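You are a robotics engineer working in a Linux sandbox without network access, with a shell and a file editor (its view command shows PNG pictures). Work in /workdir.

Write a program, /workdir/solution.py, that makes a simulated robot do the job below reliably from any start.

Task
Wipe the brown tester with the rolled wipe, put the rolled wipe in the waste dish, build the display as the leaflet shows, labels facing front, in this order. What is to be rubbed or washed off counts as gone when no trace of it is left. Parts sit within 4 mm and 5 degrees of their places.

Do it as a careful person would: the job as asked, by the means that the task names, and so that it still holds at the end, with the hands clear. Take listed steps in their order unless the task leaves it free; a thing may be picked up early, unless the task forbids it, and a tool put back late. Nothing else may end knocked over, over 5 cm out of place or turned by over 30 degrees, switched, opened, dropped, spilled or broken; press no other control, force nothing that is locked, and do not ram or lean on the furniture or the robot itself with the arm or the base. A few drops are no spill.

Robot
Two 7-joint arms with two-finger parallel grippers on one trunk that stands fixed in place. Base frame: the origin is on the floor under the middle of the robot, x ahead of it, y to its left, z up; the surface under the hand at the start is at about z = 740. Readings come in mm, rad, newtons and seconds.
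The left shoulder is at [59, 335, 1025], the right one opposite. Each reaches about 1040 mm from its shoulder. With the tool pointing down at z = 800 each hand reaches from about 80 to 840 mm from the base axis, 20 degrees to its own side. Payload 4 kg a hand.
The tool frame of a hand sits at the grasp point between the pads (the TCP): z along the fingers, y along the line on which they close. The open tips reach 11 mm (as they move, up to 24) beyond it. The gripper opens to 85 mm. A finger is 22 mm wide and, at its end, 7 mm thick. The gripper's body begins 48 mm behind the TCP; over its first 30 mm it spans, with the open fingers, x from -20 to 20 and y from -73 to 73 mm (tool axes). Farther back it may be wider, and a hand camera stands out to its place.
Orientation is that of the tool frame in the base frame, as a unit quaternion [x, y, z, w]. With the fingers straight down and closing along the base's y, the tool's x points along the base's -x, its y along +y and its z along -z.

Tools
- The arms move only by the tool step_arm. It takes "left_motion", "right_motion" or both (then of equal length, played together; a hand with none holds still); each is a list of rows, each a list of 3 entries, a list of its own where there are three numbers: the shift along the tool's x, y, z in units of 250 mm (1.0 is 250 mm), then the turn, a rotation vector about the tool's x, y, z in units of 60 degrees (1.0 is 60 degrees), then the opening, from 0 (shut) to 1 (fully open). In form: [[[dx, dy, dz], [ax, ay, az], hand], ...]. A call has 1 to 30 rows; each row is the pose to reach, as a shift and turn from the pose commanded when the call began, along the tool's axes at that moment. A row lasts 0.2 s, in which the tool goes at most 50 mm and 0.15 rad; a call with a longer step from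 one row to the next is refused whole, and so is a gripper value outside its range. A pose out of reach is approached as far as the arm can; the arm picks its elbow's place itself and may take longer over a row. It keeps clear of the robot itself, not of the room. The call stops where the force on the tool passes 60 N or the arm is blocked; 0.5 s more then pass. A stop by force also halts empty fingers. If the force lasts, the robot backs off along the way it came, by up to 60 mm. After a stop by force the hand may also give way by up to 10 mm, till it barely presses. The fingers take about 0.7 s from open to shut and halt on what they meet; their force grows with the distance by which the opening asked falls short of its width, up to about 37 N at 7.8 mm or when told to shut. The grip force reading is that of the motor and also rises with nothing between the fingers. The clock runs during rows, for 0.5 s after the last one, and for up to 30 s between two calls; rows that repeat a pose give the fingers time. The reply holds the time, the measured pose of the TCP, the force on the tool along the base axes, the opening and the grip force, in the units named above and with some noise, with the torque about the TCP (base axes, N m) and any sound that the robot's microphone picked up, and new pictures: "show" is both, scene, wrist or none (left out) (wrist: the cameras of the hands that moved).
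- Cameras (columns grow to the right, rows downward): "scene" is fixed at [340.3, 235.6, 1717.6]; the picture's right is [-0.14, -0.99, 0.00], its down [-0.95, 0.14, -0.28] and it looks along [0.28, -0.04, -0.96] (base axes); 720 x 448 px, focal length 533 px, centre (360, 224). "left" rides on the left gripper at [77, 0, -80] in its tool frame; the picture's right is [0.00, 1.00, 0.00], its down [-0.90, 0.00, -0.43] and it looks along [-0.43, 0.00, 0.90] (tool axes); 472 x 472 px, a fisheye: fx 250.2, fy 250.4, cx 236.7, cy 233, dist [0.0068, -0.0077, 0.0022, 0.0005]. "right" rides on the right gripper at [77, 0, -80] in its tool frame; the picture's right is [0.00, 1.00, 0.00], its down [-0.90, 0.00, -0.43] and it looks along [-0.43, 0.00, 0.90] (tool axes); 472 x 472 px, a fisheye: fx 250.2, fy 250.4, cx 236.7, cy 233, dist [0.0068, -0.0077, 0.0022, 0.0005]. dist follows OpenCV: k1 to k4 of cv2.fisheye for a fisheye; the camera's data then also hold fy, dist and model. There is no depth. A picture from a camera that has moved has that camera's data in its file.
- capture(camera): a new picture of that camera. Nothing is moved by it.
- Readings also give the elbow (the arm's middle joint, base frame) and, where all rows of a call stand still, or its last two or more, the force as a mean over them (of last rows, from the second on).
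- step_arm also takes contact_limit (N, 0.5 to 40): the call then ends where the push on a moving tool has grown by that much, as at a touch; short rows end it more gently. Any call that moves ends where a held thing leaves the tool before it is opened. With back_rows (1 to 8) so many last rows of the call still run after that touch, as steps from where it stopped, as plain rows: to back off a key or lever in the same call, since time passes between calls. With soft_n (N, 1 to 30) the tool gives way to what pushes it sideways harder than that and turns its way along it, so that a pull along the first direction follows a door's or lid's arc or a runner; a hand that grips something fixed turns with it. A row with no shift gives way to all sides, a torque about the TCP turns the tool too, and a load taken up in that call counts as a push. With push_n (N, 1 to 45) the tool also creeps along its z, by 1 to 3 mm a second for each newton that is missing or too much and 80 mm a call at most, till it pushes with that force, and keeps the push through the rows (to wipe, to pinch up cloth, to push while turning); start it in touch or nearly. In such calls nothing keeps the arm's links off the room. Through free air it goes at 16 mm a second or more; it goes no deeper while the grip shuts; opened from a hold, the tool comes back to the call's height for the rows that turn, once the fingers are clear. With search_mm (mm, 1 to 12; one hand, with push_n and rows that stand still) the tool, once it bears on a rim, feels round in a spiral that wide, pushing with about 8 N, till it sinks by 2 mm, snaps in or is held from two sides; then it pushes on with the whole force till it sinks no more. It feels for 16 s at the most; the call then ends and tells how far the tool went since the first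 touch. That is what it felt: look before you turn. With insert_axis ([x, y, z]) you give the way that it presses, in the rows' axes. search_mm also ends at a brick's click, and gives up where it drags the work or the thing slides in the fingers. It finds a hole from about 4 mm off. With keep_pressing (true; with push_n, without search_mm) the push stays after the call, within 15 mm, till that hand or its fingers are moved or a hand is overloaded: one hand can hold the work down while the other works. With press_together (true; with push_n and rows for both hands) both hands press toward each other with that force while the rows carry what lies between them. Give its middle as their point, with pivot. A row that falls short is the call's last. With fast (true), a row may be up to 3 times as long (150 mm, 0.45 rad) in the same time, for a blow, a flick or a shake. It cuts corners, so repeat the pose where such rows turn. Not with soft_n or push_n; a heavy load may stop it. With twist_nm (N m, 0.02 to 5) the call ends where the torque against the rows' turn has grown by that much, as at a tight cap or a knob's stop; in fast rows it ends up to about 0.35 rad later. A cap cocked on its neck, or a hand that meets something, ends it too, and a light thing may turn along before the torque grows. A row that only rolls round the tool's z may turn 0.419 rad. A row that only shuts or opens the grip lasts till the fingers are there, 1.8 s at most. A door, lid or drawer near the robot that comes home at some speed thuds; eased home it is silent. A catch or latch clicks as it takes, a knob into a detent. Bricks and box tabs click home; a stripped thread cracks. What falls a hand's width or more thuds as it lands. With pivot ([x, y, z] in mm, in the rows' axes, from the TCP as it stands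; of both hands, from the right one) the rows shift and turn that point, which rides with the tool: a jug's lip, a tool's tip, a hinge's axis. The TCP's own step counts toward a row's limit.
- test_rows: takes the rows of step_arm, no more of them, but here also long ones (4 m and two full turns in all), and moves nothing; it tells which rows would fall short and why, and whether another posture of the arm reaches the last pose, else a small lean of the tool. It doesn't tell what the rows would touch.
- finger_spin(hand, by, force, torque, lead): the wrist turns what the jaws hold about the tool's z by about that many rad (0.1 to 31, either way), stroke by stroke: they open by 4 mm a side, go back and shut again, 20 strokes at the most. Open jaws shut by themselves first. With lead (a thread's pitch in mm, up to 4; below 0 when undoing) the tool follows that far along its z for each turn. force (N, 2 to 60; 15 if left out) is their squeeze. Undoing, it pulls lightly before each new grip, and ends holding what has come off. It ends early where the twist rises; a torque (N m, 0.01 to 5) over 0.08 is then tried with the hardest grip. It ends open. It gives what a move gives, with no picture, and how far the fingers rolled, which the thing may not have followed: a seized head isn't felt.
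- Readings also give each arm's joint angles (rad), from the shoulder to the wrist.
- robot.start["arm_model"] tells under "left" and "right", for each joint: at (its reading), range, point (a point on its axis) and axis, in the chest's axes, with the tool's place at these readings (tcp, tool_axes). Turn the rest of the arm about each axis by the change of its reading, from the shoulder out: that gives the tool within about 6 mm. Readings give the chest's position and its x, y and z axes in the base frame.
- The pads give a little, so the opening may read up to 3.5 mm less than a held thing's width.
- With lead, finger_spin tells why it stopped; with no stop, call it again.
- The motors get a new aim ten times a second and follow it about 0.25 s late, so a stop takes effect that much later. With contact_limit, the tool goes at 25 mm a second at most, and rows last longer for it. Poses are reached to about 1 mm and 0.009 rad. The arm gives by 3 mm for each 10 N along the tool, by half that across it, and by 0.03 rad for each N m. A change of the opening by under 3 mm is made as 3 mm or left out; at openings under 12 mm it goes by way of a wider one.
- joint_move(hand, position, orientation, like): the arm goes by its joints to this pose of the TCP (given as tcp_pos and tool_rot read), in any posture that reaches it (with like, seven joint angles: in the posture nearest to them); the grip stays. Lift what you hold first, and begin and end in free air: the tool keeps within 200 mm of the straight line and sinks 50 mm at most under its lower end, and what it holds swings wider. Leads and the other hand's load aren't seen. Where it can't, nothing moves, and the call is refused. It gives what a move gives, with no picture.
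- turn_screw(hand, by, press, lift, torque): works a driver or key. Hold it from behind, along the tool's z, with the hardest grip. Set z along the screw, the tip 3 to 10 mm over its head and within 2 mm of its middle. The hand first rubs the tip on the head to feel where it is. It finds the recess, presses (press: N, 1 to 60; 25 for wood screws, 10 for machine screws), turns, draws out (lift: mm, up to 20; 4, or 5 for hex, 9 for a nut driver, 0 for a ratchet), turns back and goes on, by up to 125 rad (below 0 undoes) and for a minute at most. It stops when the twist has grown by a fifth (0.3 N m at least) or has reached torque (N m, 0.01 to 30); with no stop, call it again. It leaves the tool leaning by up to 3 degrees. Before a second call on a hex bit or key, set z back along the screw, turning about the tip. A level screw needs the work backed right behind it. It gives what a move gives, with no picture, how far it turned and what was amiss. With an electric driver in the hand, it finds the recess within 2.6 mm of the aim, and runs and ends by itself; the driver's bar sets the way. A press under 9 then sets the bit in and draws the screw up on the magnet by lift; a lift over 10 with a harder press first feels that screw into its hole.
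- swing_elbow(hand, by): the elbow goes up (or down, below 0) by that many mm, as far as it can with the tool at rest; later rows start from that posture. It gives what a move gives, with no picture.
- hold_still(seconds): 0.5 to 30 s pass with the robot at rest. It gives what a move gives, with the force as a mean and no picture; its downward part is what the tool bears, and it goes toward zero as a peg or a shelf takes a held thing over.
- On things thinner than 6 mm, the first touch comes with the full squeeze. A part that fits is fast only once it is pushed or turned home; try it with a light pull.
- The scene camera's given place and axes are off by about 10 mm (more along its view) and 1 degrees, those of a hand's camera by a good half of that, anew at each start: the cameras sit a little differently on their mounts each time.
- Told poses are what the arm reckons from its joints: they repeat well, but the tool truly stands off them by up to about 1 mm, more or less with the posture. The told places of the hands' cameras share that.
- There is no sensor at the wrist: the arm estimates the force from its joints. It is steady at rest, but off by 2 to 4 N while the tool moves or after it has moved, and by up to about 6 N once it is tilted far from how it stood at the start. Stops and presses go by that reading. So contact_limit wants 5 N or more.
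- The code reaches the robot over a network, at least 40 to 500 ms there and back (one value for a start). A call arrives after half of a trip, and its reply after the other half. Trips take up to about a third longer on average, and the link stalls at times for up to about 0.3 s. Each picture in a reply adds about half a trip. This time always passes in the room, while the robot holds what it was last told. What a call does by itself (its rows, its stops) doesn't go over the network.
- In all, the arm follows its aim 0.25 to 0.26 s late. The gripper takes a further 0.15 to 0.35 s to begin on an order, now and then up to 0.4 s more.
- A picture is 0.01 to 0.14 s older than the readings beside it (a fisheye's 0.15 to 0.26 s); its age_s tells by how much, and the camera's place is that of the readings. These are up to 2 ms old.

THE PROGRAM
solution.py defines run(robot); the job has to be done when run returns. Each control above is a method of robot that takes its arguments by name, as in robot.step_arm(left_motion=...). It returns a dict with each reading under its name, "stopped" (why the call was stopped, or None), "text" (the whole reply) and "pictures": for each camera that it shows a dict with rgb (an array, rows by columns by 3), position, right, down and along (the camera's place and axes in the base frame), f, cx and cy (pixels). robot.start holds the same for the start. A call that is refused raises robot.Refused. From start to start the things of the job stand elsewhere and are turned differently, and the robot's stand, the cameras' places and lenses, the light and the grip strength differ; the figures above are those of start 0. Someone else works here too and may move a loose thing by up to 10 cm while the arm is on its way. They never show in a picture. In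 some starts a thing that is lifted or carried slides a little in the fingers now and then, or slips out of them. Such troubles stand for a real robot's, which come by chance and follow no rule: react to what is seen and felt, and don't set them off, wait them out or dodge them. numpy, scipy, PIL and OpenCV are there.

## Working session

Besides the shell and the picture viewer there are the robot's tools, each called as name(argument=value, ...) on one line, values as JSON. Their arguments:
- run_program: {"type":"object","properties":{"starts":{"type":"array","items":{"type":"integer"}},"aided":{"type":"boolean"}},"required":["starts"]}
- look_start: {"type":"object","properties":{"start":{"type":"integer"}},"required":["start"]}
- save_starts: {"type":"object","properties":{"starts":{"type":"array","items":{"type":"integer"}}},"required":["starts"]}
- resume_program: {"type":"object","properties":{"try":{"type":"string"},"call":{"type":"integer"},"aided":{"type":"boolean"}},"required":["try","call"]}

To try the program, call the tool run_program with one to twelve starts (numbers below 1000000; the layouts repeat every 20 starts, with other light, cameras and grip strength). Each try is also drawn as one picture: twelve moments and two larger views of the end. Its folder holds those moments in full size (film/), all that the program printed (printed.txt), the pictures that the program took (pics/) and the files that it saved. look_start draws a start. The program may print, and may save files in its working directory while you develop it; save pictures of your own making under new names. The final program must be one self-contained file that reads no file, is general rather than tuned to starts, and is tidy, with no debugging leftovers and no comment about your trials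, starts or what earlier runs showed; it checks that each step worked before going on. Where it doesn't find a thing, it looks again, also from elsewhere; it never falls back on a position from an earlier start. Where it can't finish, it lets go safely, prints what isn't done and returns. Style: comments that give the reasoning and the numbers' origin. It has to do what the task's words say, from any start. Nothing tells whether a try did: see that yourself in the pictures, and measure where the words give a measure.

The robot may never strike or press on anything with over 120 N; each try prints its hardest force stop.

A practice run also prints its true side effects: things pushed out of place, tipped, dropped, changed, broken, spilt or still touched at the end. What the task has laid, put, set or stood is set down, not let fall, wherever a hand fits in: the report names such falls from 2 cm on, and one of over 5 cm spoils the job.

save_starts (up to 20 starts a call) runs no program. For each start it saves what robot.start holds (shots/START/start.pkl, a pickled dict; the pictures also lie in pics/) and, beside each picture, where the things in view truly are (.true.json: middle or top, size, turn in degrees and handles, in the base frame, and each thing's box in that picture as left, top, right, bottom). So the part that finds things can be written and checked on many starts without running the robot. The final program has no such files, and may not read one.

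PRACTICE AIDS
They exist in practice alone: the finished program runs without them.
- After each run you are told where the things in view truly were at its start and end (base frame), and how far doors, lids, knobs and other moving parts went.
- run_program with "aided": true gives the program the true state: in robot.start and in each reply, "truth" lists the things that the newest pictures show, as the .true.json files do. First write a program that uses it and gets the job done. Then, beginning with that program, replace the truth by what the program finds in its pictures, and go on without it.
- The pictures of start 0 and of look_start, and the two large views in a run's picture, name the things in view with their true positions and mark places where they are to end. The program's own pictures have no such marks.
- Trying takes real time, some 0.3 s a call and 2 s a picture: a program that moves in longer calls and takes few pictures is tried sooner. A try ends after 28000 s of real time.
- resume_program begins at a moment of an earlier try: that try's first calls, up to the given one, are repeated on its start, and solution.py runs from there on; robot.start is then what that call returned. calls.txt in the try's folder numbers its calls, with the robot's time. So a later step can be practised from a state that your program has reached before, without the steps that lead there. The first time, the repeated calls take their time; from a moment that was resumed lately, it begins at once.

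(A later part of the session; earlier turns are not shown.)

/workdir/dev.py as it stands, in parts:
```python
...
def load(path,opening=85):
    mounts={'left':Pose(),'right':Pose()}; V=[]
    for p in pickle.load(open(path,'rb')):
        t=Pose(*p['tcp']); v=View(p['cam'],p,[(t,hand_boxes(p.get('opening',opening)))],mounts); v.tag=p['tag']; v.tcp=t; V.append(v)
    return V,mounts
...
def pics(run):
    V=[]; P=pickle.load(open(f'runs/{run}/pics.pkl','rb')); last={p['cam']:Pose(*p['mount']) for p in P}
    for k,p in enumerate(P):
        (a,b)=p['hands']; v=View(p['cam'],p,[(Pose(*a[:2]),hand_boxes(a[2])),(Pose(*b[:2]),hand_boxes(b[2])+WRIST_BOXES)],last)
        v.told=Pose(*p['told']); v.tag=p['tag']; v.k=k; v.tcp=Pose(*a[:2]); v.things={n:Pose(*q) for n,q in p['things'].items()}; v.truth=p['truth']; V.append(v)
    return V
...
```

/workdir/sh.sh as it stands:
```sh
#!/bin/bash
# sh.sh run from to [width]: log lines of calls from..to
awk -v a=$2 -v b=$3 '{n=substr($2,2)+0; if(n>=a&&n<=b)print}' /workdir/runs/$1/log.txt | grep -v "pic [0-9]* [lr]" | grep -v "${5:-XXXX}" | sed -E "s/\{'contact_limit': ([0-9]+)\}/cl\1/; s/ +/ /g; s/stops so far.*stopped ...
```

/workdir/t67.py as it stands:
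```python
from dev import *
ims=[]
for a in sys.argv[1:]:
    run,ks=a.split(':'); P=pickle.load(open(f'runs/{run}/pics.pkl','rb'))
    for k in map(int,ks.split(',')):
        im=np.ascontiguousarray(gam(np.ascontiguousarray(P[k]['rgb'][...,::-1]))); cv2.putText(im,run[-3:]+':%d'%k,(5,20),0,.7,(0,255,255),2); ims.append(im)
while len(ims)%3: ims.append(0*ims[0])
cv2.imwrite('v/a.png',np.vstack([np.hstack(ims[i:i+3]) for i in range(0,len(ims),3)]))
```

run_program(starts=[25,36,108,52,110,22], aided=true)

```text
start 25: the program ran to its end; ended at 883 s after 336 calls; force stops 0; side effects: none; picture: runs/039_start25/film.png
truly, at the start (base frame, mm): rolled wipe middle [561.0, -118.0, 757.0], its own corners [[565.0, -66.0, 764.0], [558.0, -85.0, 762.0], [573.0, -89.0, 749.0], [577.0, -65.0, 752.0]], 11% lying open; brown tester middle [624.0, 10.0, 801.0], turned -102.0 degrees; display dish top [530.0, 478.0, 752.0], turned -91.0 degrees; side cheek middle [680.0, 551.0, 810.0], turned -91.0 degrees; side cheek middle [631.0, 462.0, 810.0], turned -91.0 degrees; header card middle [725.0, 505.0, 805.0], turned -91.0 degrees; front rail middle [584.0, 507.0, 764.0], turned -91.0 degrees; pink tester middle [748.0, -168.0, 816.0], turned -104.0 degrees; teal tester middle [764.0, 1.0, 816.0], turned -83.0 degrees; orange tester middle [723.0, -91.0, 816.0], turned -167.0 degrees; grey tester middle [649.0, -153.0, 801.0], turned -85.0 degrees; grey tester's flip lid middle [648.0, -154.0, 858.0], turned to -0.0 degrees (shut 0.0, open 150.0); brown tester's flip lid middle [624.0, 10.0, 858.0], turned to -0.0 degrees (shut 0.0, open 150.0); orange tester's flip lid middle [723.0, -91.0, 887.0], turned to -0.0 degrees (shut 0.0, open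 150.0); pink tester's flip lid middle [747.0, -168.0, 887.0], turned to -0.0 degrees (shut 0.0, open 150.0); teal tester's flip lid middle [763.0, 1.0, 887.0], turned to -0.0 degrees (shut 0.0, open 150.0)
truly, at the end (base frame, mm): rolled wipe middle [561.0, -118.0, 757.0], its own corners [[565.0, -66.0, 764.0], [558.0, -85.0, 762.0], [573.0, -89.0, 749.0], [577.0, -65.0, 752.0]], 11% lying open; brown tester middle [601.0, 266.0, 807.0], turned -93.0 degrees; display dish top [528.0, 478.0, 752.0], turned -91.0 degrees; side cheek middle [626.0, 112.0, 811.0], turned 0.0 degrees; side cheek middle [626.0, 328.0, 811.0], turned 0.0 degrees; header card middle [677.0, 220.0, 896.0], turned -90.0 degrees; front rail middle [574.0, 220.0, 782.0], turned -90.0 degrees; pink tester middle [649.0, 285.0, 847.0], turned -92.0 degrees; teal tester middle [649.0, 220.0, 847.0], turned -91.0 degrees; orange tester middle [649.0, 156.0, 847.0], turned -92.0 degrees; grey tester middle [601.0, 175.0, 807.0], turned -91.0 degrees; waste dish middle [528.0, 478.0, 762.0], turned -91.0 degrees; parts board middle [620.0, 507.0, 751.0], turned -91.0 degrees; pink tester's flip lid middle [648.0, 285.0, 918.0], turned to -0.0 degrees (shut 0.0, open 150.0); brown tester's flip lid middle [600.0, 266.0, 864.0], turned to -0.0 degrees (shut 0.0, open 150.0); teal tester's flip lid middle [648.0, 220.0, 918.0], turned to -0.0 degrees (shut 0.0, open 150.0)
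truly, parts that move: grey tester's flip lid turns from 0 (shut) to 150 (open) degrees: -0 at the start, -0 to 0.1 on the way, -0 at the end; brown tester's flip lid turns from 0 (shut) to 150 (open) degrees: -0 at the start, -0 to 0.1 on the way, -0 at the end; orange tester's flip lid turns from 0 (shut) to 150 (open) degrees: -0 at the start, -0 to -0 on the way, -0 at the end; pink tester's flip lid turns from 0 (shut) to 150 (open) degrees: -0 at the start, -0 to -0 on the way, -0 at the end; teal tester's flip lid turns from 0 (shut) to 150 (open) degrees: -0 at the start, -0 to -0 on the way, -0 at the end

start 36: the program ran to its end; ended at 988 s after 335 calls; force stops 0; side effects: none; picture: runs/039_start36/film.png
truly, at the start (base frame, mm): rolled wipe middle [531.0, -217.0, 757.0], its own corners [[535.0, -165.0, 764.0], [529.0, -185.0, 762.0], [543.0, -189.0, 749.0], [548.0, -164.0, 752.0]], 11% lying open; brown tester middle [610.0, -86.0, 801.0], turned -75.0 degrees; display dish top [532.0, 370.0, 752.0], turned -92.0 degrees; side cheek middle [684.0, 440.0, 810.0], turned -92.0 degrees; side cheek middle [633.0, 352.0, 810.0], turned -92.0 degrees; header card middle [728.0, 394.0, 805.0], turned -92.0 degrees; front rail middle [587.0, 398.0, 764.0], turned -92.0 degrees; pink tester middle [723.0, -258.0, 816.0], turned 7.0 degrees; teal tester middle [736.0, -101.0, 816.0], turned -84.0 degrees; orange tester middle [707.0, -183.0, 816.0], turned -91.0 degrees; grey tester middle [633.0, -264.0, 801.0], turned -46.0 degrees; brown tester's flip lid middle [609.0, -86.0, 858.0], turned to -0.0 degrees (shut 0.0, open 150.0); grey tester's flip lid middle [633.0, -264.0, 858.0], turned to -0.0 degrees (shut 0.0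, open 150.0); orange tester's flip lid middle [706.0, -183.0, 887.0], turned to -0.0 degrees (shut 0.0, open 150.0); pink tester's flip lid middle [723.0, -259.0, 887.0], turned to -0.0 degrees (shut 0.0, open 150.0); teal tester's flip lid middle [735.0, -101.0, 887.0], turned to -0.0 degrees (shut 0.0, open 150.0)
truly, at the end (base frame, mm): rolled wipe middle [531.0, -217.0, 757.0], its own corners [[535.0, -165.0, 764.0], [529.0, -185.0, 762.0], [543.0, -189.0, 749.0], [548.0, -164.0, 752.0]], 11% lying open; brown tester middle [601.0, 166.0, 807.0], turned -91.0 degrees; display dish top [530.0, 370.0, 752.0], turned -91.0 degrees; side cheek middle [625.0, 12.0, 811.0], turned 0.0 degrees; side cheek middle [626.0, 228.0, 811.0], turned 0.0 degrees; header card middle [678.0, 120.0, 896.0], turned -90.0 degrees; front rail middle [574.0, 119.0, 782.0], turned -90.0 degrees; pink tester middle [649.0, 185.0, 847.0], turned -89.0 degrees; teal tester middle [649.0, 122.0, 847.0], turned -90.0 degrees; orange tester middle [648.0, 57.0, 847.0], turned -90.0 degrees; grey tester middle [603.0, 76.0, 807.0], turned -90.0 degrees; waste dish middle [530.0, 370.0, 762.0], turned -91.0 degrees; parts board middle [623.0, 397.0, 751.0], turned -92.0 degrees; pink tester's flip lid middle [648.0, 185.0, 918.0], turned to -0.0 degrees (shut 0.0, open 150.0); brown tester's flip lid middle [601.0, 166.0, 864.0], turned to -0.0 degrees (shut 0.0, open 150.0)
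truly, parts that move: brown tester's flip lid turns from 0 (shut) to 150 (open) degrees: -0 at the start, -0 to 0.1 on the way, -0 at the end; grey tester's flip lid turns from 0 (shut) to 150 (open) degrees: -0 at the start, -0 to 0.1 on the way, -0 at the end; orange tester's flip lid turns from 0 (shut) to 150 (open) degrees: -0 at the start, -0 to -0 on the way, -0 at the end; pink tester's flip lid turns from 0 (shut) to 150 (open) degrees: -0 at the start, -0 to -0 on the way, -0 at the end; teal tester's flip lid turns from 0 (shut) to 150 (open) degrees: -0 at the start, -0 to -0 on the way, -0 at the end

start 108: the program ran to its end; ended at 407 s after 121 calls; force stops 0; side effects: none; picture: runs/039_start108/film.png
truly, at the start (base frame, mm): rolled wipe middle [532.0, -332.0, 757.0], its own corners [[525.0, -281.0, 764.0], [523.0, -301.0, 762.0], [538.0, -302.0, 750.0], [538.0, -277.0, 752.0]], 11% lying open; brown tester middle [559.0, -196.0, 801.0], turned -114.0 degrees; display dish top [532.0, 290.0, 752.0], turned -86.0 degrees; side cheek middle [675.0, 376.0, 810.0], turned -86.0 degrees; side cheek middle [634.0, 282.0, 810.0], turned -86.0 degrees; header card middle [725.0, 334.0, 805.0], turned -86.0 degrees; front rail middle [584.0, 324.0, 764.0], turned -86.0 degrees; pink tester middle [735.0, -344.0, 816.0], turned 18.0 degrees; teal tester middle [723.0, -172.0, 816.0], turned 46.0 degrees; orange tester middle [696.0, -260.0, 816.0], turned -78.0 degrees; grey tester middle [626.0, -349.0, 801.0], turned -73.0 degrees; grey tester's flip lid middle [626.0, -349.0, 858.0], turned to -0.0 degrees (shut 0.0, open 150.0); brown tester's flip lid middle [559.0, -195.0, 858.0], turned to -0.0 degrees (shut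 0.0, open 150.0); orange tester's flip lid middle [696.0, -260.0, 887.0], turned to -0.0 degrees (shut 0.0, open 150.0); pink tester's flip lid middle [736.0, -345.0, 887.0], turned to -0.0 degrees (shut 0.0, open 150.0); teal tester's flip lid middle [724.0, -172.0, 887.0], turned to -0.0 degrees (shut 0.0, open 150.0)
truly, at the end (base frame, mm): rolled wipe middle [532.0, -332.0, 757.0], its own corners [[525.0, -281.0, 764.0], [523.0, -301.0, 762.0], [538.0, -302.0, 750.0], [538.0, -277.0, 752.0]], 11% lying open; brown tester middle [559.0, -196.0, 801.0], turned -114.0 degrees; display dish top [532.0, 290.0, 752.0], turned -86.0 degrees; side cheek middle [639.0, 320.0, 802.0], turned -60.0 degrees; side cheek middle [630.0, 282.0, 811.0], turned -86.0 degrees; header card middle [725.0, 334.0, 805.0], turned -86.0 degrees; front rail middle [584.0, 324.0, 764.0], turned -86.0 degrees; pink tester middle [735.0, -344.0, 816.0], turned 18.0 degrees; teal tester middle [723.0, -172.0, 816.0], turned 46.0 degrees; orange tester middle [696.0, -260.0, 816.0], turned -78.0 degrees; grey tester middle [626.0, -349.0, 801.0], turned -73.0 degrees; grey tester's flip lid middle [626.0, -349.0, 858.0], turned to -0.0 degrees (shut 0.0, open 150.0); waste dish middle [532.0, 290.0, 762.0], turned -86.0 degrees; pink tester's flip lid middle [736.0, -345.0, 887.0], turned to -0.0 degrees (shut 0.0, open 150.0); parts board middle [620.0, 326.0, 751.0], turned -86.0 degrees; brown tester's flip lid middle [559.0, -195.0, 858.0], turned to -0.0 degrees (shut 0.0, open 150.0)
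truly, parts that move: grey tester's flip lid turns from 0 (shut) to 150 (open) degrees: -0 at the start, -0 to -0 on the way, -0 at the end; brown tester's flip lid turns from 0 (shut) to 150 (open) degrees: -0 at the start, -0 to -0 on the way, -0 at the end; orange tester's flip lid turns from 0 (shut) to 150 (open) degrees: -0 at the start, -0 to -0 on the way, -0 at the end; pink tester's flip lid turns from 0 (shut) to 150 (open) degrees: -0 at the start, -0 to -0 on the way, -0 at the end; teal tester's flip lid turns from 0 (shut) to 150 (open) degrees: -0 at the start, -0 to -0 on the way, -0 at the end
Stopped: the first cheek can't be gripped. Not done: set the first cheek in the display; set the second cheek in the display; set the header in the display; set the rail in the display; set the pink in the display; set the teal in the display; set the orange in the display; set the brown in the display; set the grey in the display; check the display.

start 52: the program ran to its end; ended at 1418 s after 648 calls; force stops 0; side effects: none; picture: runs/039_start52/film.png
truly, at the start (base frame, mm): rolled wipe middle [568.0, -304.0, 757.0], its own corners [[558.0, -253.0, 764.0], [557.0, -273.0, 762.0], [572.0, -273.0, 749.0], [570.0, -248.0, 752.0]], 11% lying open; brown tester middle [594.0, -164.0, 801.0], turned -86.0 degrees; display dish top [552.0, 330.0, 752.0], turned -84.0 degrees; side cheek middle [692.0, 421.0, 810.0], turned -84.0 degrees; side cheek middle [654.0, 326.0, 810.0], turned -84.0 degrees; header card middle [743.0, 381.0, 805.0], turned -84.0 degrees; front rail middle [602.0, 366.0, 764.0], turned -84.0 degrees; pink tester middle [750.0, -325.0, 816.0], turned 151.0 degrees; teal tester middle [731.0, -133.0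, 816.0], turned -67.0 degrees; orange tester middle [727.0, -220.0, 816.0], turned -74.0 degrees; grey tester middle [663.0, -314.0, 801.0], turned -69.0 degrees; brown tester's flip lid middle [594.0, -164.0, 858.0], turned to -0.0 degrees (shut 0.0, open 150.0); grey tester's flip lid middle [663.0, -314.0, 858.0], turned to -0.0 degrees (shut 0.0, open 150.0); orange tester's flip lid middle [726.0, -221.0, 887.0], turned to -0.0 degrees (shut 0.0, open 150.0); teal tester's flip lid middle [730.0, -133.0, 887.0], turned to -0.0 degrees (shut 0.0, open 150.0); pink tester's flip lid middle [750.0, -324.0, 887.0], turned to -0.0 degrees (shut 0.0, open 150.0)
truly, at the end (base frame, mm): rolled wipe middle [568.0, -304.0, 757.0], its own corners [[558.0, -253.0, 764.0], [557.0, -273.0, 762.0], [572.0, -273.0, 749.0], [570.0, -248.0, 752.0]], 11% lying open; brown tester middle [601.0, 116.0, 807.0], turned -91.0 degrees; display dish top [551.0, 329.0, 752.0], turned -83.0 degrees; side cheek middle [626.0, -40.0, 811.0], turned 0.0 degrees; side cheek middle [625.0, 176.0, 811.0], turned 0.0 degrees; header card middle [677.0, 69.0, 896.0], turned -90.0 degrees; front rail middle [573.0, 68.0, 782.0], turned -89.0 degrees; pink tester middle [649.0, 133.0, 847.0], turned -87.0 degrees; teal tester middle [649.0, 68.0, 847.0], turned -89.0 degrees; orange tester middle [650.0, 6.0, 847.0], turned -89.0 degrees; grey tester middle [602.0, 25.0, 807.0], turned -90.0 degrees; waste dish middle [551.0, 329.0, 762.0], turned -83.0 degrees; parts board middle [638.0, 370.0, 751.0], turned -83.0 degrees; parts board middle [653.0, -234.0, 744.0], turned -79.0 degrees; pink tester's flip lid middle [648.0, 133.0, 918.0], turned to -0.0 degrees (shut 0.0, open 150.0)
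truly, parts that move: brown tester's flip lid turns from 0 (shut) to 150 (open) degrees: -0 at the start, -0 to -0 on the way, -0 at the end; grey tester's flip lid turns from 0 (shut) to 150 (open) degrees: -0 at the start, -0 to -0 on the way, -0 at the end; orange tester's flip lid turns from 0 (shut) to 150 (open) degrees: -0 at the start, -0 to -0 on the way, -0 at the end; teal tester's flip lid turns from 0 (shut) to 150 (open) degrees: -0 at the start, -0 to -0 on the way, -0 at the end; pink tester's flip lid turns from 0 (shut) to 150 (open) degrees: -0 at the start, -0 to -0 on the way, -0 at the end

start 110: the program ran to its end; ended at 736 s after 269 calls; force stops 0; side effects: none; picture: runs/039_start110/film.png
truly, at the start (base frame, mm): rolled wipe middle [521.0, -203.0, 757.0], its own corners [[526.0, -151.0, 764.0], [519.0, -170.0, 762.0], [533.0, -175.0, 749.0], [538.0, -150.0, 752.0]], 11% lying open; brown tester middle [586.0, -76.0, 801.0], turned -103.0 degrees; display dish top [568.0, 435.0, 752.0], turned -92.0 degrees; side cheek middle [720.0, 505.0, 810.0], turned -92.0 degrees; side cheek middle [669.0, 417.0, 810.0], turned -92.0 degrees; header card middle [764.0, 458.0, 805.0], turned -92.0 degrees; front rail middle [623.0, 463.0, 764.0], turned -92.0 degrees; pink tester middle [707.0, -256.0, 816.0], turned -105.0 degrees; teal tester middle [742.0, -91.0, 816.0], turned 50.0 degrees; orange tester middle [697.0, -169.0, 816.0], turned -91.0 degrees; grey tester middle [626.0, -242.0, 801.0], turned 42.0 degrees; brown tester's flip lid middle [586.0, -76.0, 858.0], turned to -0.0 degrees (shut 0.0, open 150.0); grey tester's flip lid middle [627.0, -242.0, 858.0], turned to -0.0 degrees (shut 0.0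, open 150.0); orange tester's flip lid middle [696.0, -169.0, 887.0], turned to -0.0 degrees (shut 0.0, open 150.0); pink tester's flip lid middle [707.0, -256.0, 887.0], turned to -0.0 degrees (shut 0.0, open 150.0); teal tester's flip lid middle [742.0, -91.0, 887.0], turned to -0.0 degrees (shut 0.0, open 150.0)
truly, at the end (base frame, mm): rolled wipe middle [521.0, -203.0, 757.0], its own corners [[526.0, -151.0, 764.0], [519.0, -170.0, 762.0], [533.0, -175.0, 749.0], [538.0, -150.0, 752.0]], 11% lying open; brown tester middle [586.0, -76.0, 801.0], turned -103.0 degrees; display dish top [566.0, 441.0, 752.0], turned -87.0 degrees; side cheek middle [626.0, 11.0, 812.0], turned 1.0 degrees; side cheek middle [623.0, 227.0, 812.0], turned 0.0 degrees; header card middle [786.0, 305.0, 748.0], turned -49.0 degrees; front rail middle [618.0, 473.0, 764.0], turned -87.0 degrees; pink tester middle [707.0, -256.0, 816.0], turned -105.0 degrees; teal tester middle [742.0, -91.0, 816.0], turned 50.0 degrees; orange tester middle [697.0, -169.0, 816.0], turned -91.0 degrees; grey tester middle [626.0, -242.0, 801.0], turned 42.0 degrees; waste dish middle [566.0, 441.0, 762.0], turned -87.0 degrees; parts board middle [654.0, 475.0, 751.0], turned -87.0 degrees; grey tester's flip lid middle [627.0, -242.0, 858.0], turned to -0.0 degrees (shut 0.0, open 150.0); pink tester's flip lid middle [707.0, -256.0, 887.0], turned to -0.0 degrees (shut 0.0, open 150.0); orange tester's flip lid middle [696.0, -169.0, 887.0], turned to -0.0 degrees (shut 0.0, open 150.0)
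truly, parts that move: brown tester's flip lid turns from 0 (shut) to 150 (open) degrees: -0 at the start, -0 to -0 on the way, -0 at the end; grey tester's flip lid turns from 0 (shut) to 150 (open) degrees: -0 at the start, -0 to -0 on the way, -0 at the end; orange tester's flip lid turns from 0 (shut) to 150 (open) degrees: -0 at the start, -0 to -0 on the way, -0 at the end; pink tester's flip lid turns from 0 (shut) to 150 (open) degrees: -0 at the start, -0 to -0 on the way, -0 at the end; teal tester's flip lid turns from 0 (shut) to 150 (open) degrees: -0 at the start, -0 to -0 on the way, -0 at the end
Stopped: the header can't be gripped. Not done: set the header in the display; set the rail in the display; set the pink in the display; set the teal in the display; set the orange in the display; set the brown in the display; set the grey in the display; check the display.

start 22: the program ran to its end; ended at 1873 s after 771 calls; force stops 0; side effects: none; picture: runs/039_start22/film.png
truly, at the start (base frame, mm): rolled wipe middle [565.0, -316.0, 757.0], its own corners [[562.0, -263.0, 764.0], [558.0, -284.0, 762.0], [574.0, -286.0, 750.0], [575.0, -261.0, 752.0]], 11% lying open; brown tester middle [613.0, -182.0, 801.0], turned -95.0 degrees; display dish top [564.0, 314.0, 752.0], turned -75.0 degrees; side cheek middle [689.0, 424.0, 810.0], turned -75.0 degrees; side cheek middle [665.0, 325.0, 810.0], turned -75.0 degrees; header card middle [745.0, 392.0, 805.0], turned -75.0 degrees; front rail middle [608.0, 356.0, 764.0], turned -75.0 degrees; pink tester middle [765.0, -357.0, 816.0], turned -154.0 degrees; teal tester middle [753.0, -173.0, 816.0], turned -76.0 degrees; orange tester middle [735.0, -258.0, 816.0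], turned -83.0 degrees; grey tester middle [657.0, -340.0, 801.0], turned -78.0 degrees; brown tester's flip lid middle [612.0, -181.0, 858.0], turned to -0.0 degrees (shut 0.0, open 150.0); grey tester's flip lid middle [657.0, -340.0, 858.0], turned to -0.0 degrees (shut 0.0, open 150.0); waste dish middle [564.0, 314.0, 762.0], turned -75.0 degrees; orange tester's flip lid middle [734.0, -258.0, 887.0], turned to -0.0 degrees (shut 0.0, open 150.0); display base middle [625.0, 20.0, 763.0], turned -90.0 degrees
truly, at the end (base frame, mm): rolled wipe middle [565.0, -316.0, 757.0], its own corners [[562.0, -263.0, 764.0], [558.0, -284.0, 762.0], [574.0, -286.0, 750.0], [575.0, -261.0, 752.0]], 11% lying open; brown tester middle [602.0, 65.0, 807.0], turned -88.0 degrees; display dish top [563.0, 314.0, 752.0], turned -75.0 degrees; side cheek middle [625.0, -88.0, 811.0], turned 0.0 degrees; side cheek middle [625.0, 128.0, 811.0], turned 0.0 degrees; header card middle [677.0, 20.0, 896.0], turned -90.0 degrees; front rail middle [574.0, 20.0, 782.0], turned -90.0 degrees; pink tester middle [647.0, 84.0, 847.0], turned -88.0 degrees; teal tester middle [650.0, 20.0, 847.0], turned -91.0 degrees; orange tester middle [649.0, -45.0, 847.0], turned -89.0 degrees; grey tester middle [601.0, -25.0, 807.0], turned -89.0 degrees; waste dish middle [563.0, 314.0, 762.0], turned -75.0 degrees; parts board middle [643.0, 365.0, 751.0], turned -76.0 degrees; parts board middle [660.0, -260.0, 744.0], turned -88.0 degrees
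truly, parts that move: brown tester's flip lid turns from 0 (shut) to 150 (open) degrees: -0 at the start, -0 to -0 on the way, -0 at the end; grey tester's flip lid turns from 0 (shut) to 150 (open) degrees: -0 at the start, -0 to -0 on the way, -0 at the end; orange tester's flip lid turns from 0 (shut) to 150 (open) degrees: -0 at the start, -0 to -0 on the way, -0 at the end; pink tester's flip lid turns from 0 (shut) to 150 (open) degrees: -0 at the start, -0 to -0 on the way, -0 at the end; teal tester's flip lid turns from 0 (shut) to 150 (open) degrees: -0 at the start, -0 to -0 on the way, -0 at the end
```

```bash
cd /workdir; for r in 25 36 108 52 110 22; do echo "== $r"; grep -E "EXC in install|DROPPED|REFUSED|PUSH|LEANING|FIND_AGAIN|DRAG|INSPECT \w+( cheek)? False" runs/039_start$r/log.txt | sed -E 's/ +/ /g; s/array//g' | cut -c1-150 | head -14; done; python3 - <<'E'
import pickle
for r in ('039_start108','039_start110'):
    P=pickle.load(open(f'runs/{r}/pics.pkl','rb')); print(r,[k for k,p in enumerate(P) if 'look_around' in p['tag']][:12])
E
```

```text
== 25
 232.4 #88 PUSH first cheek
 260.8 #98 LEANING_CHEEKS (623.6 111.3 749.7 y-0.1 t6.4) (623.1 327.5 749.2 y0.1 t0.1)
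== 36
 250.5 #84 PUSH second cheek
 279.6 #93 LEANING_CHEEKS (624.0 11.8 749.8 y-0.1 t0.4) (625.3 228.2 749.1 y0.3 t6.1)
== 108
 143.0 #51 DROPPED first cheek carry/place/travel/play [([672.7, 300.8, 974.9]), ([ 449.7, -520.8, 1009.9])]
 143.0 #51 EXC in install Dropped the first cheek is not where it was
 161.9 #59 FIND_AGAIN first cheek(667.1 336.3 748.5 y-60.9 t31.7)
 161.9 #59 EXC in install NoGrip the first cheek can't be gripped
 190.1 #63 DRAG done
 202.0 #69 FIND_AGAIN first cheek(667.3 336.5 748.4 y-60.6 t32.1)
 202.0 #69 EXC in install NoGrip the first cheek can't be gripped
 228.3 #73 DRAG done
 240.0 #79 FIND_AGAIN first cheek(667.3 336.4 748.2 y-60.5 t32.1)
 240.0 #79 EXC in install NoGrip the first cheek can't be gripped
 265.1 #83 DRAG done
 276.9 #89 FIND_AGAIN first cheek(667.3 336.0 748.3 y-60.5 t32.2)
 276.9 #89 EXC in install NoGrip the first cheek can't be gripped
 302.0 #93 DRAG done
== 52
 217.7 #86 LEANING_CHEEKS (624.2 -37.5 749.5 y-0.2 t0.3) (623.6 178.3 749.3 y0.0 t0.1)
 230.6 #89 PUSH second cheek
 470.7 #245 EXC in install Trouble the header won't go in
 475.6 #248 LEANING_CHEEKS (623.5 -36.9 749.4 y-0.2 t5.8) (623.2 178.5 749.3 y0.1 t6.2)
 566.5 #291 EXC in install Moved the second cheek is not where it was
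 566.5 #291 EXC in install Moved the second cheek is not where it was
 577.5 #297 FIND_AGAIN second cheek(626.2 177.5 748.6 y0.3 t6.4)
 601.9 #300 LEANING_CHEEKS (625.2 -38.6 749.2 y0.3 t0.1) (625.8 177.6 748.6 y0.3 t5.9)
 661.2 #326 EXC in install Moved the header is not where it was
 673.1 #332 FIND_AGAIN header(744.9 380.1 748.1 y-83.6 t4.6)
 686.8 #336 LEANING_CHEEKS (625.0 -38.3 749.2 y0.1 t0.1) (624.1 177.3 749.4 y0.2 t0.2)
1055.0 #512 DROPPED teal carry/place/travel/play [([ 450.1, 520.1, 1010. ]), ([ 693.8, -120.7, 948.3])]
1055.0 #512 EXC in install Dropped the teal is not where it was
1069.9 #520 FIND_AGAIN teal(732.7 -132.4 746.6 y-68.5 t0.4)
== 110
 230.2 #103 PUSH second cheek
 255.5 #112 LEANING_CHEEKS (623.3 11.3 749.6 y0.0 t0.3) (623.3 227.9 749.1 y0.1 t6.1)
 323.8 #142 EXC in install Moved the header is not where it was
 335.5 #148 FIND_AGAIN header(762.6 457.8 747.4 y-91.4 t5.3)
 347.4 #151 LEANING_CHEEKS (623.3 10.9 749.6 y0.2 t0.4) (622.2 227.9 749.2 y0.2 t0.0)
 373.9 #161 DROPPED header carry/place/travel/play [([716.2, 300.1, 945.4]), ([ 450.4, -520.5, 1009.8])]
 373.9 #161 EXC in install Dropped the header is not where it was
 390.4 #169 FIND_AGAIN header(795.0 308.7 750.0 y-54.9 t92.2)
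 407.8 #171 LEANING_CHEEKS (623.6 10.9 749.6 y0.3 t0.3) (621.7 227.7 749.1 y0.4 t6.0)
 450.8 #192 EXC in install NoGrip the header can't be gripped
 469.2 #197 DRAG done
 480.4 #203 FIND_AGAIN header(818.1 316.7 748.9 y-54.6 t91.5)
 501.1 #206 LEANING_CHEEKS (623.6 10.4 749.6 y0.5 t0.3) (622.5 227.2 749.1 y0.0 t0.0)
 501.1 #206 EXC in install NoGrip the header can't be gripped
== 22
 273.6 #98 LEANING_CHEEKS (625.3 -88.1 749.6 y-0.1 t0.2) (624.7 128.8 749.2 y-0.1 t0.1)
 287.7 #101 PUSH second cheek
 592.9 #259 EXC in install Trouble the header won't go in
 598.5 #262 LEANING_CHEEKS (624.7 -88.6 749.6 y-0.2 t6.3) (624.9 128.4 749.1 y-0.1 t6.1)
 748.8 #321 EXC in install Moved the header is not where it was
 763.0 #327 FIND_AGAIN header(750.2 392.2 746.1 y-75.5 t5.6)
 778.3 #331 LEANING_CHEEKS (625.0 -88.7 749.3 y-0.3 t0.3) (624.5 128.2 749.4 y-0.0 t0.2)
1084.3 #482 EXC in install Trouble the header won't go in
1089.8 #485 LEANING_CHEEKS (625.0 -88.2 749.3 y-0.2 t1.2) (625.4 127.3 749.5 y0.1 t6.1)
039_start108 [20, 21, 22, 23, 24, 25, 26, 27, 28, 29, 30, 31]
039_start110 [43, 44, 45, 49, 50, 51, 59, 60, 61, 63, 64, 65]
```

```bash
cd /workdir && python3 t67.py 039_start108:20,21,22 039_start110:49,50,51; ./sh.sh 039_start108 44 64 170 "FIT anchored" | grep -v "FIT relocate\|settle/move\|look/tr" | sed -E 's/ q\[[^]]*\]//'; ./sh.sh 039_start22 327 400 170 "FIT anchored" | grep -v "FIT two_views\|settle/move\|look/tr" | sed -E 's/ q\[[^]]*\]//' | head -40;  ./sh.sh 039_start110 134 161 170 "FIT anchored" | grep -v "FIT two_views\|settle/move\|look/tr" | sed -E 's/ q\[[^]]*\]//' | head -30
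```

```text
#44 grasp/travel L28 [676.6 350.3 911.5] o15.5 F[-0.1 0.2 2.5] 
#45 FIT sighted/refit CHEEK [18] sup 0.68 n 166 (674.7 375.3 748.0 y-85.8 t0.1) d [-0. 0.3 0. 0.2 -0. -0. ]
#46 grasp/move cl12 L4 [676.1 350.5 852. ] o15.5 F[-0.5 0. 1.6] 
#47 FIT sighted/refit CHEEK [19] sup 0.71 n 166 (674.2 375.6 748.2 y-85.7 t0.1) d [-0.4 -0.5 0.2 -0.1 -0.1 0.1]
#49 grasp/set_opening L1 [676.4 350.4 852.2] o6.0 F[-0.1 0. 1.6] 
#50 pick/move L5 [675.8 350. 896.7] o6.0 F[-1.9 -0.3 -1.4] 
#51 DROPPED first cheek carry/place/travel/play [array([672.7, 300.8, 974.9]), array([449.7, -520.8, 1009.9])]
#51 EXC in install Dropped the first cheek is not where it was
#52 recover/lift L3 [673.1 301.2 1015.1] o0.0 F[-0.1 1.2 0.8] 
#53 recover/set_opening L1 [673.2 301. 1015. ] o30.0 F[-0.3 1. 0.3] 
#59 FIT recover/find_again CHEEK [20, 21, 22] sup 0.21 n 513 (670.4 326.0 748.0 y-76.4 t2.1) d [0.7 3.4 0. 2.1 -0. -0.5]
#59 RELOCATE first cheek 115 True (667.1 336.3 748.5 y-60.9 t31.7)
#59 FIND_AGAIN first cheek(667.1 336.3 748.5 y-60.9 t31.7)
#59 RECOVER done
#59 EXC in plan NoGrip the first cheek can't be gripped
#59 EXC in install NoGrip the first cheek can't be gripped
#60 drag/travel L23 [634.6 370.7 861.3] o0.0 F[0.5 -0.2 0.8] 
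#61 drag/move cl7 L11 [634.2 371. 812.8] o0.0 F[-0.2 1.5 1.7] TOUCH8
#62 drag/move L10 [659. 414.2 810.8] o0.0 F[-0.5 0.3 1.4] 
#63 drag/lift L5 [659.3 414.3 871.4] o0.0 F[0.5 0.6 -1.2] 
#63 DRAG done
#327 FIT recover/find_again HEADER [95, 96, 97] sup 0.80 n 540 (750.2 392.2 746.1 y-75.5 t5.6) d [-0.2 4.3 0.7 6.9 -0. -0.1]
#327 FIND_AGAIN header(750.2 392.2 746.1 y-75.5 t5.6)
#327 RECOVER done
#331 FIT install/leaning_cheeks CHEEK [98] sup 0.71 n 157 (625.0 -88.7 749.3 y-0.3 t0.3) d [-0.4 0. -0. -0.3 -0. 0.1]
#331 FIT install/leaning_cheeks CHEEK [98] sup 0.41 n 157 (625.3 -86.7 749.4 y-0.4 t3.9) d [-0.1 2. -0.1 -1.1 -0. -0. ]
#331 FIT install/leaning_cheeks CHEEK [98] sup 0.46 n 158 (624.8 -91.1 749.6 y-0.2 t3.7) d [-0.6 -2.4 0. 1.3 0. 0.2]
#331 FIT install/leaning_cheeks CHEEK [98] sup 0.52 n 157 (624.5 128.2 749.4 y-0.0 t0.2) d [-0.5 -0.5 -0.1 0.2 -0. 0.2]
#331 FIT install/leaning_cheeks CHEEK [98] sup 0.46 n 157 (624.6 129.6 749.6 y0.0 t2.0) d [-0.4 0.9 0. -3. -0. 0.2]
#331 FIT install/leaning_cheeks CHEEK [98] sup 0.34 n 157 (625.6 126.8 749.6 y-0.1 t3.6) d [0.6 -1.9 -0.1 1.4 0. 0. ]
#331 LEANING_CHEEKS (625.0 -88.7 749.3 y-0.3 t0.3) (624.5 128.2 749.4 y-0.0 t0.2)
#331 PLAN header left tilt 12 width 4 -> (677.1 19.9 838.5 y-90.1 t0.0)
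#332 park/travel R26 [470.9 -210.5 991. ] o16.0 F[0.6 1.7 -0.2] 
#333 park/travel R25 [450.3 -507.9 1009.2] o16.0 F[1.6 1.3 0.1] 
#334 park/travel R3 [449.1 -519.8 1009.7] o16.0 F[0.3 1.7 -0.3] 
#335 grasp/travel L27 [722.8 401.5 917.4] o14.1 F[-2.7 0.6 0.9] 
#336 grasp/travel L7 [727.8 414.6 903.7] o14.1 F[-2. -0.3 -0.4] 
#337 FIT sighted/refit HEADER [99] sup 0.91 n 180 (749.6 391.9 746.1 y-75.7 t5.2) d [0.1 -0.6 0. -0.4 0. -0.1]
#338 grasp/move cl12 L4 [733.3 416.7 843.4] o14.1 F[-1.5 0.8 0.3] 
#339 FIT sighted/refit HEADER [100] sup 0.94 n 124 (749.5 392.1 746.1 y-75.6 t5.2) d [-0.2 0. 0.1 -0. -0. 0. ]
#343 grasp/set_opening L1 [734.3 416.1 844.3] o4.2 F[-2.2 -0.3 1.4] 
#344 pick/move L5 [730.6 415.2 889.3] o4.2 F[-0.8 -0.4 -2.3] 
#344 TRUTH header card [744.0, 391.0, 805.0] -76.0 -> [741.0, 390.0, 850.0] -76.0 tilt 5
#345 place/travel L22 [676.8 47.4 992.8] o4.2 F[-2.3 -0.2 -1.7] 
#345 TRUTH header card [741.0, 390.0, 850.0] -76.0 -> [677.0, 21.0, 954.0] -90.0 tilt 0
#350 GAUGE header pic 101 sup 0.87 slide [0.1 -1.2 1.4 0.1 -0.5 -0. ]
#351 TRUTH header card [677.0, 21.0, 953.0] -90.0 -> [676.0, 21.0, 928.0] -90.0 tilt 0
#354 place/move cl8 L4 [676.6 47.1 951.1] o4.2 F[-0.9 0.7 4.3] 
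#354 TRUTH header card [676.0, 21.0, 927.0] -90.0 -> [676.0, 19.0, 914.0] -90.0 tilt 5
#358 place/move cl8 L4 [675.2 47.8 939.4] o4.2 F[-1.1 0.4 0.8] TOUCH3
#358 TRUTH header card [676.0, 19.0, 914.0] -90.0 -> [675.0, 22.0, 900.0] -90.0 tilt 2
#361 GAUGE header pic 103 sup 0.82 slide [0.3 -1.1 2.1 0.1 -2. -0. ]
#362 place/lift L3 [675.2 47.9 973.5] o4.2 F[-0.6 -0.5 -2.3] 
#362 TRUTH header card [675.0, 22.0, 900.0] -90.0 -> [675.0, 22.0, 934.0] -90.0 tilt 2
#363 place/travel L4 [676.2 47.5 988.8] o4.2 F[-0.4 0.2 -2.6] 
#363 TRUTH header card [675.0, 22.0, 934.0] -90.0 -> [675.0, 20.0, 951.0] -90.0 tilt 1
#366 GAUGE header pic 105 sup 0.86 slide [0.5 -0.9 2.4 0. -2. -0. ]
#367 TRUTH header card [675.0, 20.0, 951.0] -90.0 -> [675.0, 20.0, 926.0] -90.0 tilt 1
#369 place/move cl8 L4 [676.5 47.4 948. ] o4.2 F[-0.8 -1.2 0.2] 
#369 TRUTH header card [676.0, 20.0, 927.0] -90.0 -> [676.0, 20.0, 910.0] -90.0 tilt 0
#371 place/move cl8 L4 [676.5 46.5 939.1] o4.2 F[0.3 -0.4 0.9] TOUCH3
#136 FIT carry/refit CHEEK [39, 40] sup 0.74 n 311 (622.8 228.6 749.3 y-0.1 t0.1) d [0.1 0. -0.2 0. -0.1 -0.1]
#136 IS_SEATED INSPECT second cheek True off [-0.6 0.7 -0. 0.1 -0. -0.1]
#136 INSTALL second cheek done
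#136 PLAN header left tilt 0 width 4 -> (675.5 119.9 838.5 y-90.0 t0.0)
#137 park/travel R30 [450.3 -520.5 1010.2] o85.1 F[0.4 2. 1.1] 
#138 grasp/travel L17 [754.7 458.8 905.4] o12.8 F[-1.9 0.4 0.7] 
#139 FIT sighted/refit HEADER [41] sup 0.37 n 122 (766.3 458.0 747.8 y-89.2 t5.3) d [0. -0.5 -0. 1.1 0. 2.9]
#140 grasp/move cl12 L5 [757.3 458.1 844.9] o12.8 F[-1.5 2. 1.6] 
#141 FIT sighted/refit HEADER [42] sup 0.20 n 75 (766.1 458.0 747.7 y-87.9 t5.9) d [0. -0.3 0. 0.5 0. 1.4]
#142 grasp/move L6 [755.1 457.7 905.1] o12.8 F[-0.2 2.3 -3.2] 
#142 EXC in install Moved the header is not where it was
#148 FIT recover/find_again HEADER [43, 44, 45] sup 0.89 n 357 (762.6 457.8 747.4 y-91.4 t5.3) d [0.2 -3.7 -0. 0. 0. -2.2]
#148 FIND_AGAIN header(762.6 457.8 747.4 y-91.4 t5.3)
#148 RECOVER done
#151 FIT install/leaning_cheeks CHEEK [46] sup 0.72 n 157 (623.3 10.9 749.6 y0.2 t0.4) d [0.1 -0.5 0. -0.4 0. 0.2]
#151 FIT install/leaning_cheeks CHEEK [46] sup 0.47 n 157 (623.2 13.4 749.6 y0.0 t3.6) d [-0.1 2. -0.1 -1.4 -0. -0. ]
#151 FIT install/leaning_cheeks CHEEK [46] sup 0.42 n 158 (623.1 9.0 749.8 y0.2 t4.1) d [-0.2 -2.4 0. 0.9 0. 0.2]
#151 FIT install/leaning_cheeks CHEEK [46] sup 0.67 n 157 (622.2 227.9 749.2 y0.2 t0.0) d [-0.6 -0.7 -0.1 -0. -0. 0.3]
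#151 FIT install/leaning_cheeks CHEEK [46] sup 0.41 n 157 (622.4 230.3 749.4 y-0.0 t3.9) d [-0.4 1.7 -0. -1.1 -0. 0.1]
#151 FIT install/leaning_cheeks CHEEK [46] sup 0.35 n 157 (623.1 226.6 749.4 y-0.0 t3.6) d [0.3 -2.1 -0.1 1.4 -0. 0.1]
#151 LEANING_CHEEKS (623.3 10.9 749.6 y0.2 t0.4) (622.2 227.9 749.2 y0.2 t0.0)
#151 PLAN header left tilt 0 width 4 -> (675.5 119.9 838.5 y-90.0 t0.0)
#152 park/travel R26 [473.9 -219. 991.3] o85.1 F[-0.7 1.4 2.9] 
#153 park/travel R22 [450.4 -520.6 1009.7] o85.1 F[-1.8 1.8 1.7] 
#154 grasp/travel L26 [747.8 458.4 904.1] o13.1 F[-2. 0.8 -1.6] 
#155 FIT sighted/refit HEADER [47] sup 0.68 n 122 (762.8 457.8 747.5 y-91.3 t5.1) d [-0. 0.1 0. -0.3 0. 0.1]
#156 grasp/move cl12 L4 [754. 458.5 844.6] o13.1 F[-1.6 0.4 -0.2] 
#157 FIT sighted/refit HEADER [48] sup 0.83 n 74 (762.8 457.8 747.6 y-91.4 t5.0) d [-0. 0.1 0.1 -0.1 0. -0. ]
#159 grasp/set_opening L1 [754.3 458.5 844.9] o3.8 F[-1.4 0.5 0.3] 
#160 pick/move L5 [750.2 457.7 889.7] o3.8 F[0. 0.4 -1.9] 
```

View /workdir/v/a.png

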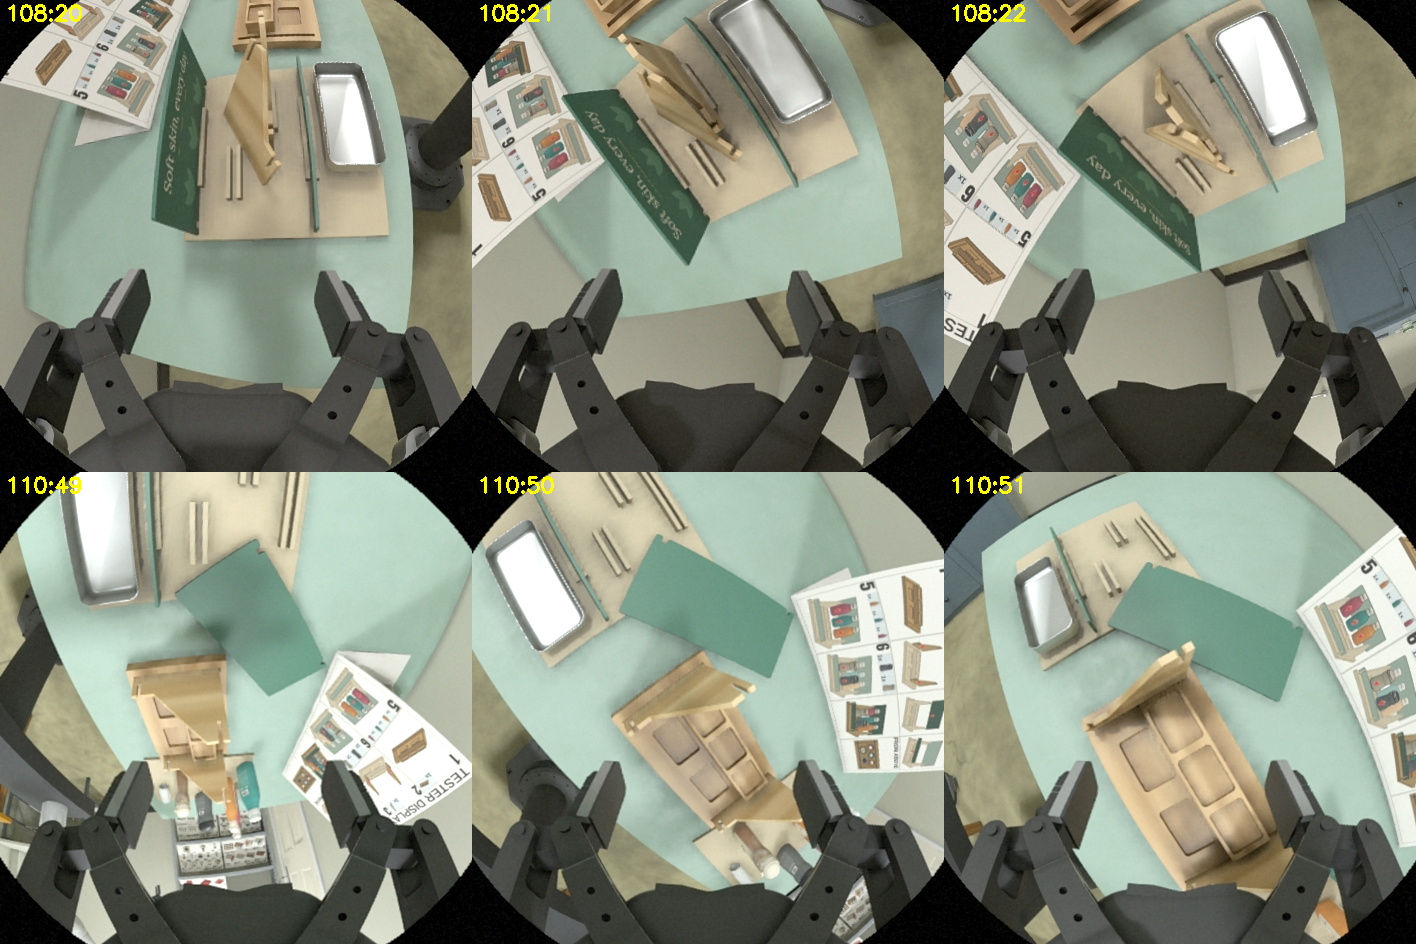

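```bash
cd /workdir; wc -l src/[a-h]_*.py; cat mk.sh; ls runs | tail -12
```

```text
   146 src/a_geometry.py
   187 src/b_shapes.py
   342 src/c_vision.py
   418 src/d_motion.py
   298 src/e_finder.py
   479 src/f_job.py
   252 src/g_wipe.py
    18 src/h_run.py
  2140 total
#!/bin/bash
# mk.sh [final] : joins src into solution.py
cd /workdir; if [ "$1" = final ]; then cat src/[a-h]_*.py > solution.py; else cat src/[a-h]_*.py src/z_debug.py $@ > solution.py; fi; python3 -m py_compile solution.py && wc -l solution.py
038_start25
038_start36
038_start52
038_start84
038_start89
038_start91
039_start108
039_start110
039_start22
039_start25
039_start36
039_start52
```

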